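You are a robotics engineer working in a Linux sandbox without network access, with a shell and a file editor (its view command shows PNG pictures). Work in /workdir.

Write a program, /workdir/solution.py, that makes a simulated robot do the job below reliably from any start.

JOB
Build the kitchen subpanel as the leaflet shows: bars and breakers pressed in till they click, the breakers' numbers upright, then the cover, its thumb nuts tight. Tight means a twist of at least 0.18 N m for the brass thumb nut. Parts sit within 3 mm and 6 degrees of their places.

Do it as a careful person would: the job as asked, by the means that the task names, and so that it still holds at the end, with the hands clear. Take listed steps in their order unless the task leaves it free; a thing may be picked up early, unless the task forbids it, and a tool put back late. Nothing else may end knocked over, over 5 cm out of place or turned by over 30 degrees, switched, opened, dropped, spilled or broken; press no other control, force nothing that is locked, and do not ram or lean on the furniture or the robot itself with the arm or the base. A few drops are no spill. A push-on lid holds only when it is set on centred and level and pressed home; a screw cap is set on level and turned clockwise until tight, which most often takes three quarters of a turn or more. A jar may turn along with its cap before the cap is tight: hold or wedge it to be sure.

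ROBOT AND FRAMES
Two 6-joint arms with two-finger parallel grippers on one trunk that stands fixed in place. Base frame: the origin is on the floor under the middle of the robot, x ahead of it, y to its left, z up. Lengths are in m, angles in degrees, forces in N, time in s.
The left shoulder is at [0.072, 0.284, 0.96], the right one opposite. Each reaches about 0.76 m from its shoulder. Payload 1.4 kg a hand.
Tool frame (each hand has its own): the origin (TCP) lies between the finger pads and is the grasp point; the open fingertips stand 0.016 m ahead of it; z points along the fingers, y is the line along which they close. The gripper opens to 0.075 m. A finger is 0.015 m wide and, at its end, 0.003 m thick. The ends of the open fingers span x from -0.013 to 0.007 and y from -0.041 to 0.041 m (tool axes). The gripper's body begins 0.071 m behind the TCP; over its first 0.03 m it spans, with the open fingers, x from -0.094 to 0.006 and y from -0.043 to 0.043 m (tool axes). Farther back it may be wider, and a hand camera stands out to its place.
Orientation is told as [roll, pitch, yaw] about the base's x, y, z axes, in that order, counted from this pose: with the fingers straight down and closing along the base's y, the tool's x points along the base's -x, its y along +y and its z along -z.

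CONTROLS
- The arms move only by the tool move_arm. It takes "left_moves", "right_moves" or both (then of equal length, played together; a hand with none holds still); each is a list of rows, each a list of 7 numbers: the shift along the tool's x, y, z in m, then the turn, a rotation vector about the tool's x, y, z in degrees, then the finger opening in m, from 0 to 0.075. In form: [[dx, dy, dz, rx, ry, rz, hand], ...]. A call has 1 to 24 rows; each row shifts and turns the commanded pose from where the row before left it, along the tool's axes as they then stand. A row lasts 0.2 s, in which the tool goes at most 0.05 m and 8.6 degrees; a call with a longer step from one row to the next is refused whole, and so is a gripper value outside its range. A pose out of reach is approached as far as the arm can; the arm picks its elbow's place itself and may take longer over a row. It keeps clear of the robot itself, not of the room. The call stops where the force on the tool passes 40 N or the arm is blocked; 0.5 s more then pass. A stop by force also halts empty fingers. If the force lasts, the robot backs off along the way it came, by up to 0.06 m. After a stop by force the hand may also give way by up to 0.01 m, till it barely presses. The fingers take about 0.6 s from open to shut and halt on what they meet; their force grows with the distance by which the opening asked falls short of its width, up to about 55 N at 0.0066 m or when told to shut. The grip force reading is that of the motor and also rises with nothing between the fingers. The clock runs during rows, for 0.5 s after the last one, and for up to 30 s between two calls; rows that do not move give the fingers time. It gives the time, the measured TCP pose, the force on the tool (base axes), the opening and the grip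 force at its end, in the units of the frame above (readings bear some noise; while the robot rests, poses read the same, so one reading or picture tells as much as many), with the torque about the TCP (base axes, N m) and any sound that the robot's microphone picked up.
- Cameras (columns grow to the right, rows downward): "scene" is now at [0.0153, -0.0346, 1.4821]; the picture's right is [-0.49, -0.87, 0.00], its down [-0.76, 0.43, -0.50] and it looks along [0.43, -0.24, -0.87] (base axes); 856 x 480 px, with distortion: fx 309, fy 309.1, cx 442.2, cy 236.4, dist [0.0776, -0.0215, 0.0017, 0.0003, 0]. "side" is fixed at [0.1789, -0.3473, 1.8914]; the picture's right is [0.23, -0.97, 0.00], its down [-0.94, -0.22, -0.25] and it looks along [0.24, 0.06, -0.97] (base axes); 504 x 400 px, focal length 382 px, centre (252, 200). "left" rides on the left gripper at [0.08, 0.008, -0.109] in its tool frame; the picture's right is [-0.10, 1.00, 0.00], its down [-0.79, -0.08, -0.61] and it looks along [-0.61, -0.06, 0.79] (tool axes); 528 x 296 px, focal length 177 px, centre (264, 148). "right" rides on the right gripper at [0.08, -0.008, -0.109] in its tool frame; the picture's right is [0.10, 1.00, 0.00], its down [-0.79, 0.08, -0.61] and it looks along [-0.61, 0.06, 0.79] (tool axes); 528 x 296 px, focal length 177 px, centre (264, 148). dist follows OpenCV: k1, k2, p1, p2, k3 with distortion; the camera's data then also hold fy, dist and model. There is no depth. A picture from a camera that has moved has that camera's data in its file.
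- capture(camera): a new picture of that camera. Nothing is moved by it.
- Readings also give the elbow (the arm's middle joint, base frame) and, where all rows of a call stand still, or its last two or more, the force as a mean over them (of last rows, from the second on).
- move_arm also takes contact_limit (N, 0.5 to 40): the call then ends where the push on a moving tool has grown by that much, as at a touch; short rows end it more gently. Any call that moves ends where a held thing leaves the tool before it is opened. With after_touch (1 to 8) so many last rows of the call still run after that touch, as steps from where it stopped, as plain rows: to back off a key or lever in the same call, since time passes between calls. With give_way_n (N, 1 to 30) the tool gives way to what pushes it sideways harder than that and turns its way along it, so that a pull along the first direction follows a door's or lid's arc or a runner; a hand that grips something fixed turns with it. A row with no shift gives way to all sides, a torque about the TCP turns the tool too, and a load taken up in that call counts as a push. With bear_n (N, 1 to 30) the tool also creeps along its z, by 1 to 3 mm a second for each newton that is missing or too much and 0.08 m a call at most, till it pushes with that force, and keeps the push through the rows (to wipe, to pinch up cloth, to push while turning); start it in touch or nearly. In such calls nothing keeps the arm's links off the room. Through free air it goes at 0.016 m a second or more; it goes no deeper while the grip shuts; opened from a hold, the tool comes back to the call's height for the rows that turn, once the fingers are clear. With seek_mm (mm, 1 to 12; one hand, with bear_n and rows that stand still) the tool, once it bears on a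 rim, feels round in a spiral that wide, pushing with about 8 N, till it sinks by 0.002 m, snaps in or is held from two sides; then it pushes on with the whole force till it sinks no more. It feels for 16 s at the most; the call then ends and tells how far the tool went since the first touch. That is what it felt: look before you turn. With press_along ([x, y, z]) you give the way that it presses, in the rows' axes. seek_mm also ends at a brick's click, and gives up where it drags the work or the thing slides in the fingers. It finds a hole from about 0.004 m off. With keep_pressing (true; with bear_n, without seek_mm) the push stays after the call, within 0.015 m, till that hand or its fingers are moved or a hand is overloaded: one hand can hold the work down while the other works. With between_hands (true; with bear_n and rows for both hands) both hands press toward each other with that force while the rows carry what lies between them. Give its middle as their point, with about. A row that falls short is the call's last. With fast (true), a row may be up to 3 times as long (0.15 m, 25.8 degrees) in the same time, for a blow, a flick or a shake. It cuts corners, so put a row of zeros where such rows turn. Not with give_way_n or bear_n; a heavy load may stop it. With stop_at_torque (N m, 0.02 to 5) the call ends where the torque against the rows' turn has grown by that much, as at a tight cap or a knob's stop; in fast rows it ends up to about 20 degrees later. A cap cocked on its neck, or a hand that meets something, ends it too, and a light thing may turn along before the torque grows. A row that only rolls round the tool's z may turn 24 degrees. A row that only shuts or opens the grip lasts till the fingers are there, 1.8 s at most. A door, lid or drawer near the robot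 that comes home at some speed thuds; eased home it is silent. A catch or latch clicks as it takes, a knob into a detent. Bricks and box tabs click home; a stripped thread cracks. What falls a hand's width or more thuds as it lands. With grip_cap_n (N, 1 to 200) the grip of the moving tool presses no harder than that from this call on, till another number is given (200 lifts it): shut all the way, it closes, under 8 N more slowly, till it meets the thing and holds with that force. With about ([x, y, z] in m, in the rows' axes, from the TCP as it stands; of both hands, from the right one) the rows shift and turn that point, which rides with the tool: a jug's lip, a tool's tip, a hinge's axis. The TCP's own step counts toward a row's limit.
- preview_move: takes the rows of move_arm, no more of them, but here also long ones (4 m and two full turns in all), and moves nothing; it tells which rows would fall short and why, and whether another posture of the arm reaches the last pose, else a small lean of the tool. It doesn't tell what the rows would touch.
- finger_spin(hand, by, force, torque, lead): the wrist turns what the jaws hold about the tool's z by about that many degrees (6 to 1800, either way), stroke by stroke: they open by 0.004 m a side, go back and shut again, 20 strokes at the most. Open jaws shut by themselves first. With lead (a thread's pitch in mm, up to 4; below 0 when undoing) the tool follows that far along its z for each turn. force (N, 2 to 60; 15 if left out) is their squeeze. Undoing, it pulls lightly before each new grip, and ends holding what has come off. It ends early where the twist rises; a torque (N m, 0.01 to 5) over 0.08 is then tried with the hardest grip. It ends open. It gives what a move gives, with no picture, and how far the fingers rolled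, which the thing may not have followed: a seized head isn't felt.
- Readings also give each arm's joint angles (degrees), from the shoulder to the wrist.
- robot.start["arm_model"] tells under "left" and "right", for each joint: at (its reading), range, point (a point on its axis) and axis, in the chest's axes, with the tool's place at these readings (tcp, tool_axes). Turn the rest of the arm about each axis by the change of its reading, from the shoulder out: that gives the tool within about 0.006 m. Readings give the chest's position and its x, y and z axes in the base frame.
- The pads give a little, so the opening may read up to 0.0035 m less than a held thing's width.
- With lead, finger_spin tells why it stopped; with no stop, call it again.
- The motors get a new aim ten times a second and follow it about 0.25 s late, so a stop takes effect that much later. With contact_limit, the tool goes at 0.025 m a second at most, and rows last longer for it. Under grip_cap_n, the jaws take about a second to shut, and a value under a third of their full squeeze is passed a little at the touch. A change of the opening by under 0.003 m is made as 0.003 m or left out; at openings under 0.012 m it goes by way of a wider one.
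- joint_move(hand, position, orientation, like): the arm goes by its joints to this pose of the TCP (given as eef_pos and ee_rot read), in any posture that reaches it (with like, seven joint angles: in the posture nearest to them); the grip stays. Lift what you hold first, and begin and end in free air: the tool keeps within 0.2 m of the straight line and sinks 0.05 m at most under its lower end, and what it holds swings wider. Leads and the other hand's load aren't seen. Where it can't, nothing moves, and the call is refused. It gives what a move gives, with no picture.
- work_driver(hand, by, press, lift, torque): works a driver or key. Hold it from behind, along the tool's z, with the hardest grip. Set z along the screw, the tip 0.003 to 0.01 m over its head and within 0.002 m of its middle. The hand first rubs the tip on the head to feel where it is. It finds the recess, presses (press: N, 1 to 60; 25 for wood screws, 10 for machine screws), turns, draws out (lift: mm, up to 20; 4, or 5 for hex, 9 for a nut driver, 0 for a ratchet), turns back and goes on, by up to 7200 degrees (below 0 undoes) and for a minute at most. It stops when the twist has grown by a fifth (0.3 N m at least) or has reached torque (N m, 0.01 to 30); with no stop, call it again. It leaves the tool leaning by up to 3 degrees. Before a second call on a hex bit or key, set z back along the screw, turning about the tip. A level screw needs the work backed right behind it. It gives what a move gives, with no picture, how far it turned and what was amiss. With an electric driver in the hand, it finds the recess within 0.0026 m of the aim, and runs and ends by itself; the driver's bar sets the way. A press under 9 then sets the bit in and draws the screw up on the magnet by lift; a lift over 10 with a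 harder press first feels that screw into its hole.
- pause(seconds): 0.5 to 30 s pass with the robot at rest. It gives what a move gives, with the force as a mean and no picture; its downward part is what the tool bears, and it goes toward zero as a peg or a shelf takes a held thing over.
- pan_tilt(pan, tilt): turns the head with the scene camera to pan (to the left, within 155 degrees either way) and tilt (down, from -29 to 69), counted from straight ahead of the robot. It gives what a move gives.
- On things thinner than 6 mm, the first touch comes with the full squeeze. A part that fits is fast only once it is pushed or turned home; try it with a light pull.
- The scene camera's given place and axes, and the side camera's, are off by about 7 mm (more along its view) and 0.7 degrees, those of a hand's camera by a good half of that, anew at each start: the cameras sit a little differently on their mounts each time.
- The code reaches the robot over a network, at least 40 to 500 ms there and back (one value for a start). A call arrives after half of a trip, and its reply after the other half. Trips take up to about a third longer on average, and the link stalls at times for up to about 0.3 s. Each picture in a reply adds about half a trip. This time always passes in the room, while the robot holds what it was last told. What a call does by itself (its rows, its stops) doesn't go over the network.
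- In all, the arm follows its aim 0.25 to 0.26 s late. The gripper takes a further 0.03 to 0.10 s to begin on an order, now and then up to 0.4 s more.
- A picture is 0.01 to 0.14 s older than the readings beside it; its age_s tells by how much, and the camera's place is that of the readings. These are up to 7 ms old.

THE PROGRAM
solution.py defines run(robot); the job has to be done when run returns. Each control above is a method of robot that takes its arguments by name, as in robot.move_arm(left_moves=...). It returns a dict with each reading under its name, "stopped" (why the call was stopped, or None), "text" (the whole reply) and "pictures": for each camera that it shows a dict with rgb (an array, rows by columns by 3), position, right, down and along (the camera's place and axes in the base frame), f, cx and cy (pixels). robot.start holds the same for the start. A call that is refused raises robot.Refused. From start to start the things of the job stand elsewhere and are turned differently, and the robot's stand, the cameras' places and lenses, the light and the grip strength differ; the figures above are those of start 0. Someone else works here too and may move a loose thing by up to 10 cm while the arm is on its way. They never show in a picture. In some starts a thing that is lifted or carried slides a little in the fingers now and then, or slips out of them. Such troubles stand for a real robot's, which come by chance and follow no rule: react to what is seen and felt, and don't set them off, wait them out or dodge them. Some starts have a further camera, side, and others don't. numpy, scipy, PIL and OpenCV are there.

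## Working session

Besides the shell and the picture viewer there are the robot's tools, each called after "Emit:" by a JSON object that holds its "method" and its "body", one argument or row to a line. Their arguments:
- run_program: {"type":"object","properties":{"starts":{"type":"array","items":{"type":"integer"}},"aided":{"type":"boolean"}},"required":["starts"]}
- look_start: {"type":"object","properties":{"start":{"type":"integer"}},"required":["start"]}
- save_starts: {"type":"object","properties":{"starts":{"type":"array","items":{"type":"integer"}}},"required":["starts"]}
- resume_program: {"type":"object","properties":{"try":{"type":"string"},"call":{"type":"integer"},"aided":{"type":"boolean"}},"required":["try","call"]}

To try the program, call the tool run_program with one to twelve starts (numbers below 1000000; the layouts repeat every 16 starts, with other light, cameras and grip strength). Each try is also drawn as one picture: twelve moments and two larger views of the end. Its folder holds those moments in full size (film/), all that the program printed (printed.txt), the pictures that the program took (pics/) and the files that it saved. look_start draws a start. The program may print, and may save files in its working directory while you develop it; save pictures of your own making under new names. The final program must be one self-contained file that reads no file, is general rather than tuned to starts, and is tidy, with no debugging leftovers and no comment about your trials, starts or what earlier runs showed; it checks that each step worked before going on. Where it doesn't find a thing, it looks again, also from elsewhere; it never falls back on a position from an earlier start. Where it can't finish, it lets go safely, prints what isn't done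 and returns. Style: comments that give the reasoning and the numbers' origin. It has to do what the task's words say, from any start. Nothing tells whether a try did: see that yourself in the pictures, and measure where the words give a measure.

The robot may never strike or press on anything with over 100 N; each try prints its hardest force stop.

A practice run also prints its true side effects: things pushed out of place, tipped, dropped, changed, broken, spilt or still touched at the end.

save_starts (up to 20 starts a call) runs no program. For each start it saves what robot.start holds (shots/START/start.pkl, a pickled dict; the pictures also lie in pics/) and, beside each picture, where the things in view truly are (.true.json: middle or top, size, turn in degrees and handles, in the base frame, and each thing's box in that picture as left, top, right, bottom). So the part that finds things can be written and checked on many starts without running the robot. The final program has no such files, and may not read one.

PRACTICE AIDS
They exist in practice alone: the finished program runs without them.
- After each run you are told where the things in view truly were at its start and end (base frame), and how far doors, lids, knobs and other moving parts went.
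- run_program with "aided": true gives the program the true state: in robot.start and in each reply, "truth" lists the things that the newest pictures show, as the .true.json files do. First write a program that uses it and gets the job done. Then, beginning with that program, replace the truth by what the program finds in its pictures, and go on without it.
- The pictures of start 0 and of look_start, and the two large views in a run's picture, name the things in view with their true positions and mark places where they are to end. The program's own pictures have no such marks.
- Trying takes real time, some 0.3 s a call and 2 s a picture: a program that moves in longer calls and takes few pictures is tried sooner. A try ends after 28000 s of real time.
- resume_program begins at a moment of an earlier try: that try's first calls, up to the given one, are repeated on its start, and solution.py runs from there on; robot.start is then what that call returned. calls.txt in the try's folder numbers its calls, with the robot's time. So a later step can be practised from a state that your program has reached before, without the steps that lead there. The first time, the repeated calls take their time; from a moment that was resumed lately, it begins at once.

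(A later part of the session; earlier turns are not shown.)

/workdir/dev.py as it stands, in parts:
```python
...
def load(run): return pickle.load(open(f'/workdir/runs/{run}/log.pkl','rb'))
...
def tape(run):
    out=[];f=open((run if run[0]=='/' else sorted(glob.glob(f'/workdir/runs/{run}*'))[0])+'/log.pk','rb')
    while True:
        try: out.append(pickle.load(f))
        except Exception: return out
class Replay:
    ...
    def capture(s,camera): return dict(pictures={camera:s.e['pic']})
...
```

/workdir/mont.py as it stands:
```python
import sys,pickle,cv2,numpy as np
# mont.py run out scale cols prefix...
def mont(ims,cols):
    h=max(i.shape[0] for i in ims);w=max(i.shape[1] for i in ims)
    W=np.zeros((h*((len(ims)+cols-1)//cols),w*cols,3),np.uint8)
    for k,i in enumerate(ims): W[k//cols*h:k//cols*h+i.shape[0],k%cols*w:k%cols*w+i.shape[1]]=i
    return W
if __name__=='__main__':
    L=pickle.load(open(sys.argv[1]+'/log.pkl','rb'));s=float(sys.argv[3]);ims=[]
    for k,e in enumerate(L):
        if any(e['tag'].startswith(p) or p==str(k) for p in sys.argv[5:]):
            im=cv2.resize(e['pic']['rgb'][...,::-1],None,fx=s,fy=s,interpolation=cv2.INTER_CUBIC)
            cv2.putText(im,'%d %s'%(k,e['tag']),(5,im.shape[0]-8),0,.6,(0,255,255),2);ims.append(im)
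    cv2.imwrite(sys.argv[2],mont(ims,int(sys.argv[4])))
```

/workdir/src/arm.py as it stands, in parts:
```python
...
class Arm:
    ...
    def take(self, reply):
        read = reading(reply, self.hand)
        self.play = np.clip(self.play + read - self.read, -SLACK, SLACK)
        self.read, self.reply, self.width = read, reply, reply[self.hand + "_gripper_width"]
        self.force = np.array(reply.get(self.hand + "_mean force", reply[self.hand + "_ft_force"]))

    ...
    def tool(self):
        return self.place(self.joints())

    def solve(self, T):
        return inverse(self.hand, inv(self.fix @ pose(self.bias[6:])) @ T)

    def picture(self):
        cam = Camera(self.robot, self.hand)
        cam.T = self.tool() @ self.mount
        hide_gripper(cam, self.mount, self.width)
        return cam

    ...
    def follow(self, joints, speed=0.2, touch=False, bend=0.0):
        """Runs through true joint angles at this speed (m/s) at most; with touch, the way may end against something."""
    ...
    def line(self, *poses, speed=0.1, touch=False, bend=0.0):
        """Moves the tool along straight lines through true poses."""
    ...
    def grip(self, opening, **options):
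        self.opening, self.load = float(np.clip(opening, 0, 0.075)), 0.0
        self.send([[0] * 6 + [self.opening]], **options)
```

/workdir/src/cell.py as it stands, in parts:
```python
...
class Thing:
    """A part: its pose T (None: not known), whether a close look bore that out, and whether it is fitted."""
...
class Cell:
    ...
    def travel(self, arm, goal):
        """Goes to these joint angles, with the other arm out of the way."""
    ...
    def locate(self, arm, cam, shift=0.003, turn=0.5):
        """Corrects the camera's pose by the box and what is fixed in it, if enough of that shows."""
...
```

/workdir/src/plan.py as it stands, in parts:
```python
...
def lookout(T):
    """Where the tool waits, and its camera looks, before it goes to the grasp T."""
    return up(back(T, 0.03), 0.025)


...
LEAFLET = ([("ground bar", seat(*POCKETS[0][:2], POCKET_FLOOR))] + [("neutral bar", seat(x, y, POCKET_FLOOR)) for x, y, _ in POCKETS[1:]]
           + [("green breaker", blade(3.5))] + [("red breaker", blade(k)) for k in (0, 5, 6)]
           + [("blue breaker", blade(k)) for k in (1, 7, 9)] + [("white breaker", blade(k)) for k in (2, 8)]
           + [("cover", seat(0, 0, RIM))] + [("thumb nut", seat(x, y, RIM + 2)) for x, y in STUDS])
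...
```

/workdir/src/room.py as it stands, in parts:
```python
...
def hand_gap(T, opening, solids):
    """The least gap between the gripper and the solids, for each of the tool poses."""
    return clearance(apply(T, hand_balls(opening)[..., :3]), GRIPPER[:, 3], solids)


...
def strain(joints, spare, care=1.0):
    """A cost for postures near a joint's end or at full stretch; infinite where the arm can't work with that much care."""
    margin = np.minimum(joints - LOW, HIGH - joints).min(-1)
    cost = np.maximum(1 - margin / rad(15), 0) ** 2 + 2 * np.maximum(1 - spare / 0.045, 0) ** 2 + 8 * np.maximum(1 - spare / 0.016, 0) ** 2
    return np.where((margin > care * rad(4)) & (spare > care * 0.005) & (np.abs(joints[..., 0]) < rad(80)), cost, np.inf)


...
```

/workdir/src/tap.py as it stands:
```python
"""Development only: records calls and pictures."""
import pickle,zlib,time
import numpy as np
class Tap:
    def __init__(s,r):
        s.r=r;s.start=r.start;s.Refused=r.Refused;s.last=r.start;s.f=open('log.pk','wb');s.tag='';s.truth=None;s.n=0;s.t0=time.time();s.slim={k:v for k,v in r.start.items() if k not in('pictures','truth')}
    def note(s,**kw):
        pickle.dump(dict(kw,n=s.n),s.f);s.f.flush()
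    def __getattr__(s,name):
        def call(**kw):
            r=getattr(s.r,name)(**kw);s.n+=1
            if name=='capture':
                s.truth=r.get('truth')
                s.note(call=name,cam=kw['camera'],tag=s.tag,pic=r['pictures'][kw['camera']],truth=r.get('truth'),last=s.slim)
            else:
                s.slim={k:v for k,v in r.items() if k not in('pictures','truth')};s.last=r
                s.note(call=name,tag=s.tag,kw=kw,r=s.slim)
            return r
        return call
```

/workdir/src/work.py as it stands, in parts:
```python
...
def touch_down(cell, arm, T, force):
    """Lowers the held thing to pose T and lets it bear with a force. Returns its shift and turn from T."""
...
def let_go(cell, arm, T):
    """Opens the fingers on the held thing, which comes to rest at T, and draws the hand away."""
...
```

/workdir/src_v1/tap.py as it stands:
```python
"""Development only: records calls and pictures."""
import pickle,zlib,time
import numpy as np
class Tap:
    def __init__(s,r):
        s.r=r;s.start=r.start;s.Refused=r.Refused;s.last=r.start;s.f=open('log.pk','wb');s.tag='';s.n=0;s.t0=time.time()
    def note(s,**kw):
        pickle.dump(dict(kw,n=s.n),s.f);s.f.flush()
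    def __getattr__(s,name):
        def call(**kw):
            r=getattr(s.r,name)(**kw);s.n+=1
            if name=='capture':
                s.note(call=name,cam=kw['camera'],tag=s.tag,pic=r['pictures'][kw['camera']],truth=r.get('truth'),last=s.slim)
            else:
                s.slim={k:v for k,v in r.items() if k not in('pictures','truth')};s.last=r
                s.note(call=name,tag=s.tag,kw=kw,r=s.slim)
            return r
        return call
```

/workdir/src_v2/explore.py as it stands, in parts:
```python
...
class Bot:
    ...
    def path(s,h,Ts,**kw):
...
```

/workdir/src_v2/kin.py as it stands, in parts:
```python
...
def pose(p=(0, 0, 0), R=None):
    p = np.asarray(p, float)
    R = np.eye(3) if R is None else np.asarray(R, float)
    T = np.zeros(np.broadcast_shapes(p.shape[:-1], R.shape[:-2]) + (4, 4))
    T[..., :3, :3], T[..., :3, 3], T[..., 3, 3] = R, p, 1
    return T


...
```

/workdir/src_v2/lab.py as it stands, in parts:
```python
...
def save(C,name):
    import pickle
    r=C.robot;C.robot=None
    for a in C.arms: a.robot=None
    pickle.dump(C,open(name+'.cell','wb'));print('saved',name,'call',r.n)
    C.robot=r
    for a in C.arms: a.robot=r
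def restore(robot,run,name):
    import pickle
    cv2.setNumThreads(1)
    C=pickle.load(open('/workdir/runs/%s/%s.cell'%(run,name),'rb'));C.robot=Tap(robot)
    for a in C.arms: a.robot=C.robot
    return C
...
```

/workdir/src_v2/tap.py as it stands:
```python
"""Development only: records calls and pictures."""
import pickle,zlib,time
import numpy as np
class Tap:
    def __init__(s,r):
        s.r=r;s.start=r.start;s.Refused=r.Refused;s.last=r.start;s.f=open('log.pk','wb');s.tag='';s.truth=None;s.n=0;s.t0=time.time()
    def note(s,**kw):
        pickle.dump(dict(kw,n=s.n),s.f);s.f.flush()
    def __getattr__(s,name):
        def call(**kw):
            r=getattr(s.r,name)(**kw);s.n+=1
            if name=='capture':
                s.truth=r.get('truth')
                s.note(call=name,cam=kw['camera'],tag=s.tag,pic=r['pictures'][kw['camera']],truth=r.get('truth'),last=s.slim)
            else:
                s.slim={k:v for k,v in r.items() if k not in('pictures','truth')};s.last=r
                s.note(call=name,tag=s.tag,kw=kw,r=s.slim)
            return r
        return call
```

```bash
cd /workdir && cut -c1-230 runs/033_start1/notes.txt; python - <<'E'
import sys;sys.path[:0]=['/workdir/src','/workdir']
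import dev
T=dev.tape('033')
for e in [e for e in T if e['call']=='finger_spin'][1::5]: print({k:v for k,v in e['r'].items() if k!='text' and 'right' not in k and 'chest' not in k})
E
```

```text
135 t216 [[0.468, 0.132, 0.811], 108.0, 2, [0.803, 0.819]]
140 t222 down [0.6 0.0 -0.2 0.0 -0.1 -0.0] [0.8 -0.1 -0.4 0.0 -0.1 0.1] [0.9 0.2 -0.1 0.1 -0.2 0.0]
141 t222 -0.003 [[0.468, 0.132, 0.807], 108.0, 0, [0.8, 0.815]] None
148 t230 down [0.9 0.1 2.5 0.2 -0.0 0.1] [0.9 0.1 2.4 0.2 0.0 0.1] [0.7 0.2 3.0 0.2 0.0 0.2]
149 t230 -0.006 [[0.468, 0.132, 0.807], 108.0, 0, [0.8, 0.815]] None
151 t231 open [[0.468, 0.132, 0.807], 108.0, 0, [0.8, 0.815]] None
154 t257 90 the arm has no room for the strokes 3.0 3 None [[0.468, 0.132, 0.807], 108.0, 0, [0.8, 0.815]] [-3.6 0.4 -12.2 0.5 -0.2 -25.0]
154 t257 ight_torque: [-0.02, 0.03, 0.01]
right_gripper_width: 0.0751
right_gripper_force: 0.1
right_joint angles: [-66.1, -10.2, 0.0, 100.9, 81.8, 88.0, 1.2]
right_elbow: [0.0488, -0.2759, 1.2201]
chest position: [0.0001, -0.0002, 0.9599]
chest axes: [[1.0, 0.0, 0.0], [0.0, 1.0, 0.0], [0.0, 0.0, 1.0]]
head pan, tilt: [-16.8, 52.0]
fingers rolled: 3.0
strokes: 3
stopped: the arm has no room for the strokes
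156 t283 180 the arm has no room for the strokes 3.0 3 None [[0.468, 0.132, 0.807], 109.0, 0, [0.8, 0.815]] [-0.3 0.4 -11.7 0.6 -1.3 -24.9]
156 t283 
right_torque: [0.0, 0.01, 0.05]
right_gripper_width: 0.0751
right_gripper_force: 0.1
right_joint angles: [-66.1, -10.2, 0.0, 100.9, 81.8, 88.0, 1.2]
right_elbow: [0.0488, -0.2759, 1.2201]
chest position: [0.0001, -0.0002, 0.9599]
chest axes: [[1.0, 0.0, 0.0], [0.0, 1.0, 0.0], [0.0, 0.0, 1.0]]
head pan, tilt: [-16.8, 52.0]
fingers rolled: 3.0
strokes: 3
stopped: the arm has no room for the strokes
158 t343 360 None 3.0 3 None [[0.468, 0.132, 0.807], 108.0, 0, [0.8, 0.815]] [4.4 -4.0 -11.7 -0.3 -1.8 -10.9]
160 t372 720 the arm has no room for the strokes 3.0 3 None [[0.468, 0.132, 0.807], 109.0, 0, [0.8, 0.815]] [2.9 -1.6 -11.9 0.9 -2.2 -24.9]
160 t372 ight_torque: [-0.01, 0.02, 0.03]
right_gripper_width: 0.0751
right_gripper_force: 0.0
right_joint angles: [-66.1, -10.2, 0.0, 100.9, 81.8, 88.0, 1.3]
right_elbow: [0.0489, -0.2751, 1.2201]
chest position: [0.0001, -0.0002, 0.9599]
chest axes: [[1.0, 0.0, 0.0], [0.0, 1.0, 0.0], [0.0, 0.0, 1.0]]
head pan, tilt: [-16.8, 52.0]
fingers rolled: 3.0
strokes: 3
stopped: the arm has no room for the strokes
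162 t396 720 the arm has no room for the strokes 3.0 3 None [[0.468, 0.132, 0.807], 109.0, 0, [0.8, 0.815]] [3.3 -1.3 -11.5 1.4 -2.7 -25.1]
162 t396 ight_torque: [-0.03, 0.0, -0.01]
right_gripper_width: 0.0751
right_gripper_force: 0.0
right_joint angles: [-66.1, -10.2, 0.0, 100.9, 81.8, 87.9, 1.3]
right_elbow: [0.0489, -0.2751, 1.2201]
chest position: [0.0001, -0.0002, 0.9599]
chest axes: [[1.0, 0.0, 0.0], [0.0, 1.0, 0.0], [0.0, 0.0, 1.0]]
head pan, tilt: [-16.8, 52.0]
fingers rolled: 3.0
strokes: 3
stopped: the arm has no room for the strokes
164 t421 1440 the arm has no room for the strokes 3.0 3 None [[0.468, 0.132, 0.807], 109.0, 0, [0.8, 0.815]] [3.9 -0.8 -11.5 1.9 -4.0 -25.6]
164 t421 ht_torque: [-0.01, -0.04, -0.02]
right_gripper_width: 0.0751
right_gripper_force: 0.0
right_joint angles: [-66.1, -10.2, 0.0, 100.9, 81.8, 87.9, 1.3]
right_elbow: [0.0489, -0.2751, 1.2201]
chest position: [0.0001, -0.0002, 0.9599]
chest axes: [[1.0, 0.0, 0.0], [0.0, 1.0, 0.0], [0.0, 0.0, 1.0]]
head pan, tilt: [-16.8, 52.0]
fingers rolled: 3.0
strokes: 3
stopped: the arm has no room for the strokes
166 t447 1440 the arm has no room for the strokes 3.0 3 None [[0.468, 0.132, 0.807], 109.0, 0, [0.8, 0.815]] [4.3 -0.8 -11.3 2.5 -4.8 -25.8]
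166 t447 ght_torque: [-0.07, 0.01, -0.02]
right_gripper_width: 0.0751
right_gripper_force: 0.1
right_joint angles: [-66.1, -10.2, 0.0, 100.9, 81.9, 87.9, 1.3]
right_elbow: [0.0489, -0.2751, 1.2201]
chest position: [0.0001, -0.0002, 0.9599]
chest axes: [[1.0, 0.0, 0.0], [0.0, 1.0, 0.0], [0.0, 0.0, 1.0]]
head pan, tilt: [-16.8, 52.0]
fingers rolled: 3.0
strokes: 3
stopped: the arm has no room for the strokes
166 t447 saved end
{'stopped': 'the arm has no room for the strokes', 't': 282.8, 'left_eef_pos': [0.4695, 0.1339, 0.8113], 'left_ee_rot': [-5.0, -0.6, -145.4], 'left_ft_force': [2.0, -1.1, 0.0], 'left_torque': [-0.07, 0.02, 0.02], 'left_gripper_width': 0.0249, 'left_gripper_force': 16.0, 'left_joint angles': [27.8, 44.8, 0.0, 81.5, 58.4, 91.7, -117.5], 'left_elbow': [0.242, 0.2039, 1.1469], 'head pan, tilt': [-16.8, 52.0], 'fingers rolled': 3.0, 'strokes': 3}
{'stopped': 'the arm has no room for the strokes', 't': 447.0, 'left_eef_pos': [0.4728, 0.1359, 0.8121], 'left_ee_rot': [-7.4, 2.3, -146.6], 'left_ft_force': [0.5, 1.6, 0.3], 'left_torque': [-0.17, -0.09, 0.0], 'left_gripper_width': 0.0252, 'left_gripper_force': 16.5, 'left_joint angles': [28.8, 45.9, 0.0, 79.9, 59.8, 95.5, -117.4], 'left_elbow': [0.2437, 0.1989, 1.144], 'head pan, tilt': [-16.8, 52.0], 'fingers rolled': 3.0, 'strokes': 3}
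```

```bash
cd /workdir && cat > src/nuts.py <<'E'
from work import *

YAWS = pose((0, 0, 0), rot(2, -rad(np.arange(0, 360, 5))))


def best_stroke(cell, thing, S):
    """The arm and the tool poses of the longest clockwise stroke round a stud, with the hand leaning about its closing axis."""
    grasps = thing.kind.tools[thing.kind.tools[:, 1, 1] > 0]
    tools = up(S, 0.002) @ YAWS @ grasps[:, None]
    flat, solids, options = tools.reshape(-1, 4, 4), cell.solids(thing), []
    gap = np.minimum(hand_gap(flat, 0.026, solids), hand_gap(flat, 0.046, solids))
    for arm in cell.arms:
        joints, spare = arm.solve(flat)
        cost = np.where((gap > 0.003) & (spare > 0.008), strain(joints, spare, 1.5), np.inf).reshape(len(grasps), -1)
        for row, way in zip(np.tile(cost, 2), np.tile(tools, (1, 2, 1, 1))):
            for first in np.nonzero(np.isinf(row[:-1]) & np.isfinite(row[1:]))[0][:2] + 1:
                count = np.isinf(np.r_[row[first:], np.inf]).argmax()
                options.append((count - row[first:first + count].mean(), arm, way[first:first + count]))
    return max(options, key=lambda option: option[0], default=(0, None, None))[1:]
E
cat > t3.py <<'E'
import sys;sys.path[:0]=['/workdir/src','/workdir']
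import dev,pickle,time
from nuts import *
C=pickle.load(open('runs/031_start1/c/134.cell','rb'));C.held=None
for a in C.arms: a.fix=np.eye(4);a.bias*=0
for bx in ((.546,.013),(.54,-.195),(.605,-.05),(.493,.244),(.602,.033),(.543,.11),(.62,0)):
    C.box=pose((*bx,.73));C.things=[Thing(n,C.box@S) for n,S in LEAFLET[:13]];o=''
    for n,S in LEAFLET[13:]:
        th=Thing(n,C.box@S);arm,way=best_stroke(C,th,C.box@S)
        o+=' | none' if arm is None else ' | %s lean %.0f, %d deg a6 %s'%(arm.hand[0],np.degrees(np.arcsin(way[0][2,0])),5*len(way)-5,fmt(np.degrees(arm.solve(way[[0,-1]])[0][:,5]),0))
    print(bx,o)
E
python t3.py
```

```text
(0.546, 0.013)  | l lean -45, 115 deg a6 [55 -61] | r lean -45, 110 deg a6 [57 -52] | l lean 5, 235 deg a6 [109 -112] | r lean 0, 230 deg a6 [111 -109]
(0.54, -0.195)  | r lean -40, 85 deg a6 [40 -41] | r lean -40, 130 deg a6 [65 -71] | r lean 0, 230 deg a6 [109 -111] | r lean 10, 240 deg a6 [109 -112]
(0.605, -0.05)  | l lean -50, 40 deg a6 [7 -25] | r lean -45, 70 deg a6 [31 -32] | l lean -10, 220 deg a6 [109 -109] | r lean -5, 225 deg a6 [108 -111]
(0.493, 0.244)  | l lean -35, 165 deg a6 [89 -91] | l lean -40, 140 deg a6 [75 -75] | l lean 15, 245 deg a6 [110 -110] | l lean 15, 240 deg a6 [107 -111]
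(0.602, 0.033)  | l lean -45, 75 deg a6 [33 -34] | r lean -45, 50 deg a6 [23 -19] | l lean -5, 225 deg a6 [108 -111] | r lean -10, 220 deg a6 [110 -108]
(0.543, 0.11)  | l lean -40, 125 deg a6 [63 -67] | r lean -45, 80 deg a6 [35 -38] | l lean 5, 235 deg a6 [111 -109] | r lean -5, 225 deg a6 [107 -112]
(0.62, 0)  | l lean -50, 35 deg a6 [4 -25] | r lean -50, 35 deg a6 [25 -4] | l lean -15, 220 deg a6 [110 -112] | r lean -15, 220 deg a6 [112 -110]
```

```bash
cd /workdir && cat > sol_nut.py <<'E'
import sys,os,pickle,traceback
os.environ['OPENBLAS_NUM_THREADS']='1'
sys.path[:0]=['/workdir/src','/workdir']
from nuts import *
from tap import Tap
ST=np.array([.468,.132,.8])
def tn():
    D.robot.capture(camera='scene')
    t=min([t for t in D.robot.truth if 'nut' in t['name']],key=lambda t:np.linalg.norm(np.array(t['centre'])-ST))
    return [t[k] for k in t if k in('centre','yaw','tilt','foot_top_z')]
def run(robot):
    cv2.setNumThreads(1)
    D.robot=robot=Tap(robot)
    C=restore(robot,'031_start1',134);arm=C.arms[0];thing=C.held;S=C.box@LEAFLET[15][1]
    try:
        goal=arm.tool()@inv(C.grasp)
        touch_down(C,arm,up(goal,-.003),2.0)
        let_go(C,arm,up(S,.0055));note('open',tn())
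        arm,way=best_stroke(C,thing,S);arm.grip(.046);h=.0055
        C.travel(arm,arm.solve(lookout(way[0]))[0]);C.locate(arm,arm.picture())
        arm.line(up(way[0],.025),up(way[0],h))
        n=0
        for k in range(12):
            J=arm.solve(up(way,h))[0]
            note('before',fmt(six(inv(up(way[0],h))@arm.tool())))
            arm.grip(0,grip_cap_n=12);o=''
            for part in np.array_split(J[1:],1 if k<4 else 4):
                arm.follow(part,touch=True);r=arm.reply
                note(k,'w %.1f f %.1f'%(arm.width*1e3,r['left_gripper_force']),fmt(r['left_torque'],2),fmt(arm.force),fmt(np.degrees(arm.aim-arm.read)),r.get('heard'),*(tn() if k>=4 else []))
            t=tn();h=t[3][0]-.794;note(k,t,fmt(six(inv(up(way[-1],h))@arm.tool())))
            n+=abs(r['left_torque'][2])>.16
            if n>=2: break
            arm.grip(.046);arm.follow(arm.solve(up(way,h))[0][-2::-1]);note('back',tn())
        save(C,'tight')
    except Exception: note(traceback.format_exc()[-600:],loud=True)
    save(C,'end')
E
cp sol_nut.py solution.py
```

```text
(no output)
```

Emit:
{"method": "resume_program", "body": {
  "try": "031_start1",
  "call": 134,
  "aided": true
}}

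```text
start 1: the program ran to its end; ended at 494 s after 156 calls; force stops 0; side effects: none; picture: runs/034_start1/film.png
truly, at the start (base frame, m): grey subpanel cover middle [0.517, 0.306, 0.74], turned 0.0 degrees; red breaker middle [0.501, -0.222, 0.742], turned 66.0 degrees; blue breaker middle [0.47, -0.399, 0.742], turned -66.0 degrees; white breaker middle [0.616, -0.375, 0.742], turned 147.0 degrees; wide green breaker middle [0.716, -0.079, 0.755], turned -20.0 degrees; red breaker middle [0.321, -0.164, 0.742], turned -18.0 degrees; red breaker middle [0.391, -0.27, 0.742], turned 93.0 degrees; blue breaker middle [0.38, -0.335, 0.764], turned -88.0 degrees; white breaker middle [0.355, -0.399, 0.742], turned -54.0 degrees; blue breaker middle [0.669, -0.238, 0.742], turned -77.0 degrees; short neutral bar middle [0.351, 0.073, 0.737], turned -62.0 degrees; short neutral bar middle [0.425, -0.002, 0.737], turned 92.0 degrees; long brass ground bar middle [0.416, 0.106, 0.737], turned 82.0 degrees; brass thumb nut middle [0.32, 0.188, 0.738], turned -46.0 degrees; brass thumb nut middle [0.379, -0.026, 0.738], turned 85.0 degrees; brass thumb nut middle [0.418, -0.167, 0.738], turned -94.0 degrees
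truly, at the end (base frame, m): grey subpanel cover middle [0.551, 0.001, 0.802], turned -90.0 degrees; red breaker middle [0.501, -0.222, 0.742], turned 66.0 degrees; blue breaker middle [0.47, -0.399, 0.742], turned -66.0 degrees; white breaker middle [0.616, -0.375, 0.742], turned 147.0 degrees; wide green breaker middle [0.716, -0.079, 0.755], turned -20.0 degrees; red breaker middle [0.321, -0.164, 0.742], turned -18.0 degrees; red breaker middle [0.391, -0.27, 0.742], turned 93.0 degrees; blue breaker middle [0.38, -0.335, 0.764], turned -88.0 degrees; white breaker middle [0.355, -0.399, 0.742], turned -54.0 degrees; blue breaker middle [0.669, -0.238, 0.742], turned -77.0 degrees; short neutral bar middle [0.351, 0.073, 0.737], turned -62.0 degrees; short neutral bar middle [0.425, -0.002, 0.737], turned 92.0 degrees; long brass ground bar middle [0.416, 0.106, 0.737], turned 82.0 degrees; brass thumb nut middle [0.32, 0.188, 0.738], turned -46.0 degrees; brass thumb nut middle [0.468, 0.132, 0.802], turned 106.0 degrees; brass thumb nut middle [0.418, -0.167, 0.738], turned -94.0 degrees
```

```bash
cd /workdir && cut -d' ' -f1,3- runs/034_start1/notes.txt | sed 's/\[\[0.468, 0.132, /[[/; s/ None//' | grep -v before | cut -c1-170
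```

```text
138 down [0.9 -0.1 -0.1 0.0 -0.1 0.0] [1.2 -0.1 -0.3 0.1 -0.2 0.1] [1.1 0.1 -0.1 0.1 -0.2 0.0]
141 open [[0.807], 108.0, 0, [0.8, 0.815]]
149 0 w 24.6 f 15.5 [-0.07 -0.04 0.11] [0.3 -0.3 -0.7] [0.5 -1.4 1.1 -1.0 0.0 -0.9]
150 0 [[0.807], -125.0, 0, [0.799, 0.814]] [-1.5 -0.5 1.8 0.5 -0.6 -0.5]
154 back [[0.807], -125.0, 0, [0.799, 0.814]]
157 1 w 24.9 f 14.4 [0.09 0.16 0.05] [7.3 -5.4 -0.9] [0.4 -1.2 1.0 -0.6 -0.2 -0.8]
158 1 [[0.806], -2.0, 0, [0.799, 0.814]] [0.2 0.2 1.4 0.2 -0.3 -0.6]
162 back [[0.806], -2.0, 0, [0.799, 0.814]]
165 2 w 24.9 f 13.5 [-0.04 -0.15 0.11] [2.4 -1.9 0.5] [0.4 -0.9 0.7 -0.5 -0.5 -0.8]
166 2 [[0.806], 121.0, 0, [0.798, 0.813]] [0.7 -0.7 -0.8 0.3 0.0 -0.6]
170 back [[0.806], 121.0, 0, [0.798, 0.813]]
173 3 w 25.2 f 15.1 [-0.05 -0.02 0.08] [3.8 -3.1 0.7] [0.4 -0.7 0.5 -0.4 -0.3 -0.6]
174 3 [[0.805], -114.0, 0, [0.797, 0.812]] [0.2 -0.8 -1.4 0.1 -0.1 -0.3]
178 back [[0.805], -114.0, 0, [0.797, 0.812]]
181 4 w 25.5 f 7.5 [0.02 0.08 0.06] [-2.9 0.6 -0.1] [-0.0 0.9 -0.8 0.3 0.5 -0.6] [0.468, 0.132, 0.805] -172.0 0 [0.797, 0.812]
183 4 w 25.5 f 7.3 [-0.01 -0.07 0.10] [-2.9 1.6 0.9] [-0.0 0.3 0.6 -0.6 0.4 -0.3] [0.468, 0.132, 0.805] 129.0 0 [0.797, 0.812]
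185 4 w 25.5 f 7.7 [0.04 0.05 0.09] [7.1 -3.0 -0.3] [0.1 -0.9 0.6 -0.4 0.1 -0.6] [0.468, 0.132, 0.804] 71.0 0 [0.797, 0.812]
187 4 w 25.2 f 10.7 [-0.07 -0.03 0.06] [5.6 -3.7 -2.1] [0.3 -0.8 0.7 -0.6 -0.2 -0.4] [0.468, 0.132, 0.804] 18.0 0 [0.797, 0.812]
188 4 [[0.804], 18.0, 0, [0.797, 0.812]] [0.4 -0.4 0.0 0.1 -0.2 -0.2]
192 back [[0.804], 18.0, 0, [0.797, 0.812]]
195 5 w 24.9 f 15.1 [0.06 -0.04 0.07] [-8.9 1.7 0.0] [-0.0 0.8 -0.8 0.3 0.3 -0.5] [0.468, 0.132, 0.804] -41.0 0 [0.797, 0.812]
197 5 w 24.9 f 14.8 [-0.08 -0.06 0.06] [-4.3 2.6 -0.1] [0.0 0.8 -0.6 0.3 0.3 -0.5] [0.468, 0.132, 0.804] -100.0 0 [0.796, 0.811]
199 5 w 24.9 f 14.5 [0.00 -0.11 0.04] [6.4 -3.2 -1.6] [0.1 -0.6 -0.2 0.3 0.1 -0.8] [0.468, 0.132, 0.804] -160.0 0 [0.796, 0.811]
201 5 w 24.9 f 14.4 [0.04 -0.10 0.05] [3.9 -3.2 -1.5] [0.4 -0.9 0.5 -0.2 -0.5 -0.8] [0.468, 0.132, 0.804] 145.0 0 [0.796, 0.811]
202 5 [[0.804], 145.0, 0, [0.796, 0.811]] [0.7 -0.6 0.2 0.2 0.1 -0.6]
206 back [[0.804], 145.0, 0, [0.796, 0.811]]
209 6 w 24.9 f 14.5 [-0.08 0.01 0.11] [-8.4 2.8 -0.3] [0.0 1.0 -0.7 0.0 0.4 -0.7] [0.468, 0.132, 0.803] 85.0 0 [0.796, 0.811]
211 6 w 24.6 f 13.7 [-0.08 0.09 0.08] [1.4 0.8 1.9] [0.1 -0.1 1.5 -1.3 0.0 -0.6] [0.468, 0.132, 0.803] 23.0 0 [0.796, 0.811]
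213 6 w 24.6 f 13.5 [0.10 0.11 0.07] [9.0 -5.2 -0.2] [0.0 -1.0 1.0 -0.9 -0.1 -0.8] [0.468, 0.132, 0.803] -37.0 0 [0.796, 0.811]
215 6 w 24.6 f 13.9 [0.21 0.09 0.09] [4.7 -4.4 -1.2] [0.4 -0.6 0.3 -0.2 -0.6 -0.6] [0.468, 0.132, 0.803] -93.0 0 [0.795, 0.81]
216 6 [[0.803], -93.0, 0, [0.795, 0.81]] [1.4 -0.7 -2.0 -0.0 0.3 -0.4]
220 back [[0.803], -93.0, 0, [0.795, 0.81]]
223 7 w 24.9 f 15.1 [0.04 -0.08 0.10] [-10.5 3.7 0.6] [0.0 0.7 -0.3 -0.3 0.3 -0.8] [0.468, 0.132, 0.803] -153.0 0 [0.795, 0.81]
225 7 w 24.9 f 14.7 [0.05 -0.11 0.09] [-5.8 2.3 0.6] [-0.0 0.8 -0.2 -0.2 0.1 -0.9] [0.468, 0.132, 0.803] 146.0 0 [0.795, 0.81]
227 7 w 24.9 f 14.7 [-0.01 -0.14 0.08] [5.0 -2.1 -1.4] [0.1 -1.0 1.0 -0.8 -0.0 -1.1] [0.468, 0.132, 0.802] 85.0 0 [0.795, 0.81]
229 7 w 24.6 f 13.5 [0.06 0.08 0.04] [7.2 -3.5 -1.3] [0.6 -0.7 0.6 -0.4 -0.6 -1.2] [0.468, 0.132, 0.802] 29.0 0 [0.795, 0.81]
230 7 [[0.802], 29.0, 0, [0.795, 0.81]] [-0.2 0.2 -1.2 0.0 0.2 -0.7]
234 back [[0.802], 29.0, 0, [0.795, 0.81]]
237 8 w 25.2 f 8.7 [0.06 0.02 0.08] [-5.4 1.9 0.7] [0.1 0.5 0.4 -0.8 0.3 -0.5] [0.468, 0.132, 0.802] -32.0 0 [0.795, 0.81]
239 8 w 25.2 f 9.3 [-0.02 0.01 0.07] [3.5 -0.5 0.1] [-0.0 0.0 1.5 -1.3 0.3 -0.7] [0.468, 0.132, 0.802] -91.0 0 [0.794, 0.809]
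241 8 w 25.2 f 9.1 [-0.04 0.08 0.06] [9.5 -4.4 0.0] [0.0 -1.3 1.6 -1.4 0.0 -0.7] [0.468, 0.132, 0.802] -151.0 0 [0.794, 0.809]
243 8 w 25.2 f 8.7 [-0.09 -0.07 0.09] [-1.9 0.8 -0.7] [0.5 -0.9 0.8 -0.7 -0.7 -0.6] [0.468, 0.132, 0.802] 153.0 0 [0.794, 0.809]
244 8 [[0.802], 153.0, 0, [0.794, 0.809]] [0.9 -0.4 -1.7 0.3 0.2 -0.3]
248 back [[0.802], 153.0, 0, [0.794, 0.809]]
251 9 w 24.9 f 8.3 [-0.06 0.01 0.10] [-5.3 2.9 0.1] [-0.0 0.5 0.1 -0.3 -0.1 -1.0] [0.468, 0.132, 0.802] 111.0 0 [0.794, 0.809]
253 9 w 24.9 f 8.7 [0.03 0.07 0.09] [-8.5 4.2 0.2] [0.0 -0.2 1.8 -1.0 0.2 -0.8] [0.468, 0.132, 0.802] 110.0 0 [0.794, 0.809]
255 9 w 24.9 f 8.7 [0.00 -0.11 0.16] [-0.7 0.6 -0.6] [0.1 -1.0 0.8 -0.5 0.2 -1.0] [0.468, 0.132, 0.802] 109.0 0 [0.794, 0.809]
257 9 w 25.2 f 10.9 [-0.01 -0.04 0.08] [1.5 -1.8 2.2] [0.4 -0.8 0.6 -0.5 -0.4 -0.8] [0.468, 0.132, 0.802] 109.0 0 [0.794, 0.809]
258 9 [[0.802], 109.0, 0, [0.794, 0.809]] [0.3 -0.3 -0.7 0.1 0.0 -0.5]
262 back [[0.802], 109.0, 0, [0.794, 0.809]]
265 10 w 25.2 f 9.3 [-0.01 -0.05 0.15] [1.1 0.7 1.6] [0.0 0.7 -0.1 -0.3 0.2 -0.6] [0.468, 0.132, 0.802] 106.0 0 [0.794, 0.809]
267 10 w 24.9 f 9.8 [0.03 0.02 0.11] [-2.4 1.6 1.3] [0.1 0.0 1.5 -0.8 0.1 -0.5] [0.468, 0.132, 0.802] 106.0 0 [0.794, 0.809]
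269 10 w 24.9 f 9.7 [-0.04 -0.02 0.07] [6.3 -3.7 0.2] [0.3 -0.7 0.3 0.0 0.0 -0.9] [0.468, 0.132, 0.802] 106.0 0 [0.794, 0.809]
271 10 w 25.2 f 11.7 [0.01 0.07 0.11] [5.8 -2.8 -0.4] [0.6 -0.9 0.6 -0.4 -0.6 -1.2] [0.468, 0.132, 0.802] 106.0 0 [0.794, 0.809]
272 10 [[0.802], 106.0, 0, [0.794, 0.809]] [-0.2 -0.3 -0.1 0.2 0.2 -0.8]
276 back [[0.802], 106.0, 0, [0.794, 0.809]]
279 11 w 25.2 f 9.6 [0.02 0.03 0.09] [1.6 0.7 -0.5] [0.3 1.2 -1.1 0.4 0.0 -0.7] [0.468, 0.132, 0.802] 106.0 0 [0.794, 0.809]
281 11 w 24.9 f 10.1 [-0.05 -0.05 0.09] [-11.4 5.9 -0.6] [0.2 1.2 -1.0 0.3 -0.3 -0.8] [0.468, 0.132, 0.802] 106.0 0 [0.794, 0.809]
283 11 w 24.9 f 9.6 [0.04 -0.07 0.07] [6.1 -4.4 -0.9] [0.3 -0.6 0.1 0.0 -0.1 -0.6] [0.468, 0.132, 0.802] 106.0 0 [0.794, 0.809]
285 11 w 25.2 f 12.1 [-0.10 -0.05 0.10] [2.0 -2.1 0.9] [0.7 -0.7 0.5 -0.5 -0.6 -1.3] [0.468, 0.132, 0.802] 106.0 0 [0.794, 0.809]
286 11 [[0.802], 106.0, 0, [0.794, 0.809]] [-1.5 -0.6 -0.6 0.3 0.2 -0.7]
290 back [[0.802], 106.0, 0, [0.794, 0.809]]
290 saved tight
290 saved end
```

```bash
cd /workdir && cat > sol_nut2.py <<'E'
import sys,os,pickle,traceback
os.environ['OPENBLAS_NUM_THREADS']='1'
sys.path[:0]=['/workdir/src','/workdir']
from nuts import *
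from tap import Tap
ST=np.array([.468,.132,.8])
def tn():
    D.robot.capture(camera='scene')
    t=min([t for t in D.robot.truth if 'nut' in t['name']],key=lambda t:np.linalg.norm(np.array(t['centre'])-ST))
    return t['yaw'],t['foot_top_z'][0]
def run(robot):
    cv2.setNumThreads(1)
    D.robot=robot=Tap(robot)
    C=restore(robot,'034_start1',290);arm=C.arms[0];S=C.box@LEAFLET[15][1];arm.take(robot.start)
    thing=min([t for t in C.things if 'nut' in t.name],key=lambda t:np.linalg.norm(t.middle-S[:3,3]))
    def say(*a):
        r=arm.reply;note(*a,'w %.1f f %.1f'%(arm.width*1e3,r['left_gripper_force']),'tz %.2f'%r['left_torque'][2],'yaw %.1f'%r['left_ee_rot'][2],fmt(arm.force),r.get('heard'),r['stopped'],tn())
    def turn(deg,n,**o):
        arm.take(robot.move_arm(left_moves=[[0,0,0,0,0,deg,0]]*n,**o))
    try:
        arm,way=best_stroke(C,thing,S);J=arm.solve(way)[0];say('start')
        arm.follow(J[1:20]);arm.grip(0,grip_cap_n=200);say('grip')
        for lim,deg in ((.15,2),(.25,2),(.25,6)):
            turn(deg,12,stop_at_torque=lim);say('stop',lim,deg)
            arm.take(robot.pause(seconds=2));say('pause')
            arm.aim=arm.read;arm.grip(.046);arm.line(way[20]);arm.grip(0);say('regrip')
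        for k in range(14):
            turn(1,1);say('step',k)
        arm.take(robot.pause(seconds=3));say('pause')
        for k in range(6):
            turn(3,2);say('big',k)
    except Exception: note(traceback.format_exc()[-600:],loud=True)
E
cp sol_nut2.py solution.py
```

```text
(no output)
```

Emit:
{"method": "resume_program", "body": {
  "try": "034_start1",
  "call": 290,
  "aided": true
}}

```text
start 1: the program ran to its end; ended at 552 s after 70 calls; force stops 0; side effects: cover nut is still touched; picture: runs/035_start1/film.png
truly, at the start (base frame, m): grey subpanel cover middle [0.517, 0.306, 0.74], turned 0.0 degrees; red breaker middle [0.501, -0.222, 0.742], turned 66.0 degrees; blue breaker middle [0.47, -0.399, 0.742], turned -66.0 degrees; white breaker middle [0.616, -0.375, 0.742], turned 147.0 degrees; wide green breaker middle [0.716, -0.079, 0.755], turned -20.0 degrees; red breaker middle [0.321, -0.164, 0.742], turned -18.0 degrees; red breaker middle [0.391, -0.27, 0.742], turned 93.0 degrees; blue breaker middle [0.38, -0.335, 0.764], turned -88.0 degrees; white breaker middle [0.355, -0.399, 0.742], turned -54.0 degrees; blue breaker middle [0.669, -0.238, 0.742], turned -77.0 degrees; short neutral bar middle [0.351, 0.073, 0.737], turned -62.0 degrees; short neutral bar middle [0.425, -0.002, 0.737], turned 92.0 degrees; long brass ground bar middle [0.416, 0.106, 0.737], turned 82.0 degrees; brass thumb nut middle [0.32, 0.188, 0.738], turned -46.0 degrees; brass thumb nut middle [0.379, -0.026, 0.738], turned 85.0 degrees; brass thumb nut middle [0.418, -0.167, 0.738], turned -94.0 degrees
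truly, at the end (base frame, m): grey subpanel cover middle [0.551, 0.001, 0.802], turned -90.0 degrees; red breaker middle [0.501, -0.222, 0.742], turned 66.0 degrees; blue breaker middle [0.47, -0.399, 0.742], turned -66.0 degrees; white breaker middle [0.616, -0.375, 0.742], turned 147.0 degrees; wide green breaker middle [0.716, -0.079, 0.755], turned -20.0 degrees; red breaker middle [0.321, -0.164, 0.742], turned -18.0 degrees; red breaker middle [0.391, -0.27, 0.742], turned 93.0 degrees; blue breaker middle [0.38, -0.335, 0.764], turned -88.0 degrees; white breaker middle [0.355, -0.399, 0.742], turned -54.0 degrees; blue breaker middle [0.669, -0.238, 0.742], turned -77.0 degrees; short neutral bar middle [0.351, 0.073, 0.737], turned -62.0 degrees; short neutral bar middle [0.425, -0.002, 0.737], turned 92.0 degrees; long brass ground bar middle [0.416, 0.106, 0.737], turned 82.0 degrees; brass thumb nut middle [0.32, 0.188, 0.738], turned -46.0 degrees; brass thumb nut middle [0.468, 0.132, 0.801], turned 89.0 degrees; brass thumb nut middle [0.418, -0.167, 0.738], turned -94.0 degrees
```

```bash
cd /workdir && cut -d' ' -f3- runs/035_start1/notes.txt | sed 's/ None//g' | cut -c1-200
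```

```text
start w 46.4 f 0.1 tz -0.01 yaw 95.2 [1.4 -0.3 0.0] (106.0, 0.794)
grip w 24.1 f 57.6 tz 0.07 yaw 0.0 [-7.2 3.1 -0.1] (106.0, 0.794)
stop 0.15 2 w 24.1 f 58.6 tz -0.10 yaw -0.9 [-0.3 0.2 1.1] stopped in row 3 (left hand): the torque grew by the amount asked; the commanded pose is now the measured one (105.0, 0.794)
pause w 24.1 f 58.2 tz -0.07 yaw -0.9 [2.0 -0.5 0.6] (105.0, 0.794)
regrip w 24.4 f 57.6 tz 0.09 yaw -4.0 [2.8 -0.8 1.1] (105.0, 0.794)
stop 0.25 2 w 24.4 f 58.1 tz 0.08 yaw -5.7 [0.8 -1.5 0.3] stopped in row 3 (left hand): the torque grew by the amount asked; the commanded pose is now the measured one (103.0, 0.794)
pause w 24.4 f 57.8 tz 0.05 yaw -5.7 [0.3 0.2 0.0] (103.0, 0.794)
regrip w 24.1 f 57.8 tz -0.03 yaw -4.3 [-7.0 2.1 -0.4] (103.0, 0.794)
stop 0.25 6 w 24.1 f 58.0 tz -0.05 yaw -6.4 [2.6 -0.2 -0.7] stopped in row 2 (left hand): the torque grew by the amount asked; the commanded pose is now the measured one (99.0, 0.794)
pause w 24.1 f 58.0 tz -0.09 yaw -6.4 [1.6 -0.6 0.4] (99.0, 0.794)
regrip w 24.4 f 57.7 tz -0.02 yaw -3.7 [-0.6 0.1 -0.3] (99.0, 0.794)
step 0 w 24.4 f 57.9 tz 0.04 yaw -3.8 [-0.3 -1.7 0.9] (99.0, 0.794)
step 1 w 24.4 f 57.1 tz 0.16 yaw -3.9 [-7.5 0.5 0.2] (99.0, 0.794)
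step 2 w 24.4 f 57.5 tz 0.24 yaw -4.1 [-6.9 1.9 0.3] (99.0, 0.794)
step 3 w 24.1 f 58.1 tz 0.28 yaw -4.8 [4.3 -2.7 -0.5] (99.0, 0.794)
step 4 w 24.1 f 58.3 tz 0.42 yaw -5.5 [8.0 -4.3 0.2] (99.0, 0.794)
step 5 w 24.1 f 58.0 tz 0.39 yaw -6.1 [-13.6 2.9 0.3] (99.0, 0.794)
step 6 w 24.4 f 57.8 tz 0.39 yaw -7.1 [7.1 -3.5 -0.3] (98.0, 0.794)
step 7 w 24.4 f 57.4 tz 0.36 yaw -7.9 [-12.1 3.4 0.2] (98.0, 0.794)
step 8 w 24.4 f 58.0 tz 0.53 yaw -8.6 [-5.4 0.8 -0.8] (98.0, 0.794)
step 9 w 24.4 f 58.7 tz 0.48 yaw -9.5 [-5.1 0.7 -0.1] (97.0, 0.794)
step 10 w 24.4 f 57.8 tz 0.55 yaw -10.5 [-5.8 0.7 0.1] (96.0, 0.794)
step 11 w 24.4 f 58.3 tz 0.52 yaw -11.1 [-4.8 0.6 0.9] (96.0, 0.794)
step 12 w 24.4 f 57.8 tz 0.48 yaw -12.2 [-12.1 3.4 0.4] (95.0, 0.794)
step 13 w 24.4 f 58.1 tz 0.51 yaw -13.2 [-5.8 0.0 -0.4] (95.0, 0.794)
pause w 24.4 f 57.8 tz 0.38 yaw -14.2 [-5.6 1.0 -0.0] (94.0, 0.794)
big 0 w 24.4 f 58.3 tz 0.68 yaw -18.5 [0.6 -2.7 0.5] (91.0, 0.794)
big 1 w 24.9 f 57.9 tz 0.61 yaw -24.8 [-1.7 -1.9 -0.3] (90.0, 0.794)
big 2 w 24.9 f 57.4 tz 0.48 yaw -31.7 [-2.8 0.4 -0.2] (90.0, 0.794)
big 3 w 24.6 f 58.0 tz 0.17 yaw -39.4 [11.1 -5.6 0.8] (90.0, 0.794)
big 4 w 24.4 f 57.8 tz 0.23 yaw -44.8 [0.2 -1.0 0.2] (89.0, 0.794)
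big 5 w 24.4 f 58.2 tz 0.66 yaw -48.6 [6.7 -6.5 -0.4] (89.0, 0.794)
```

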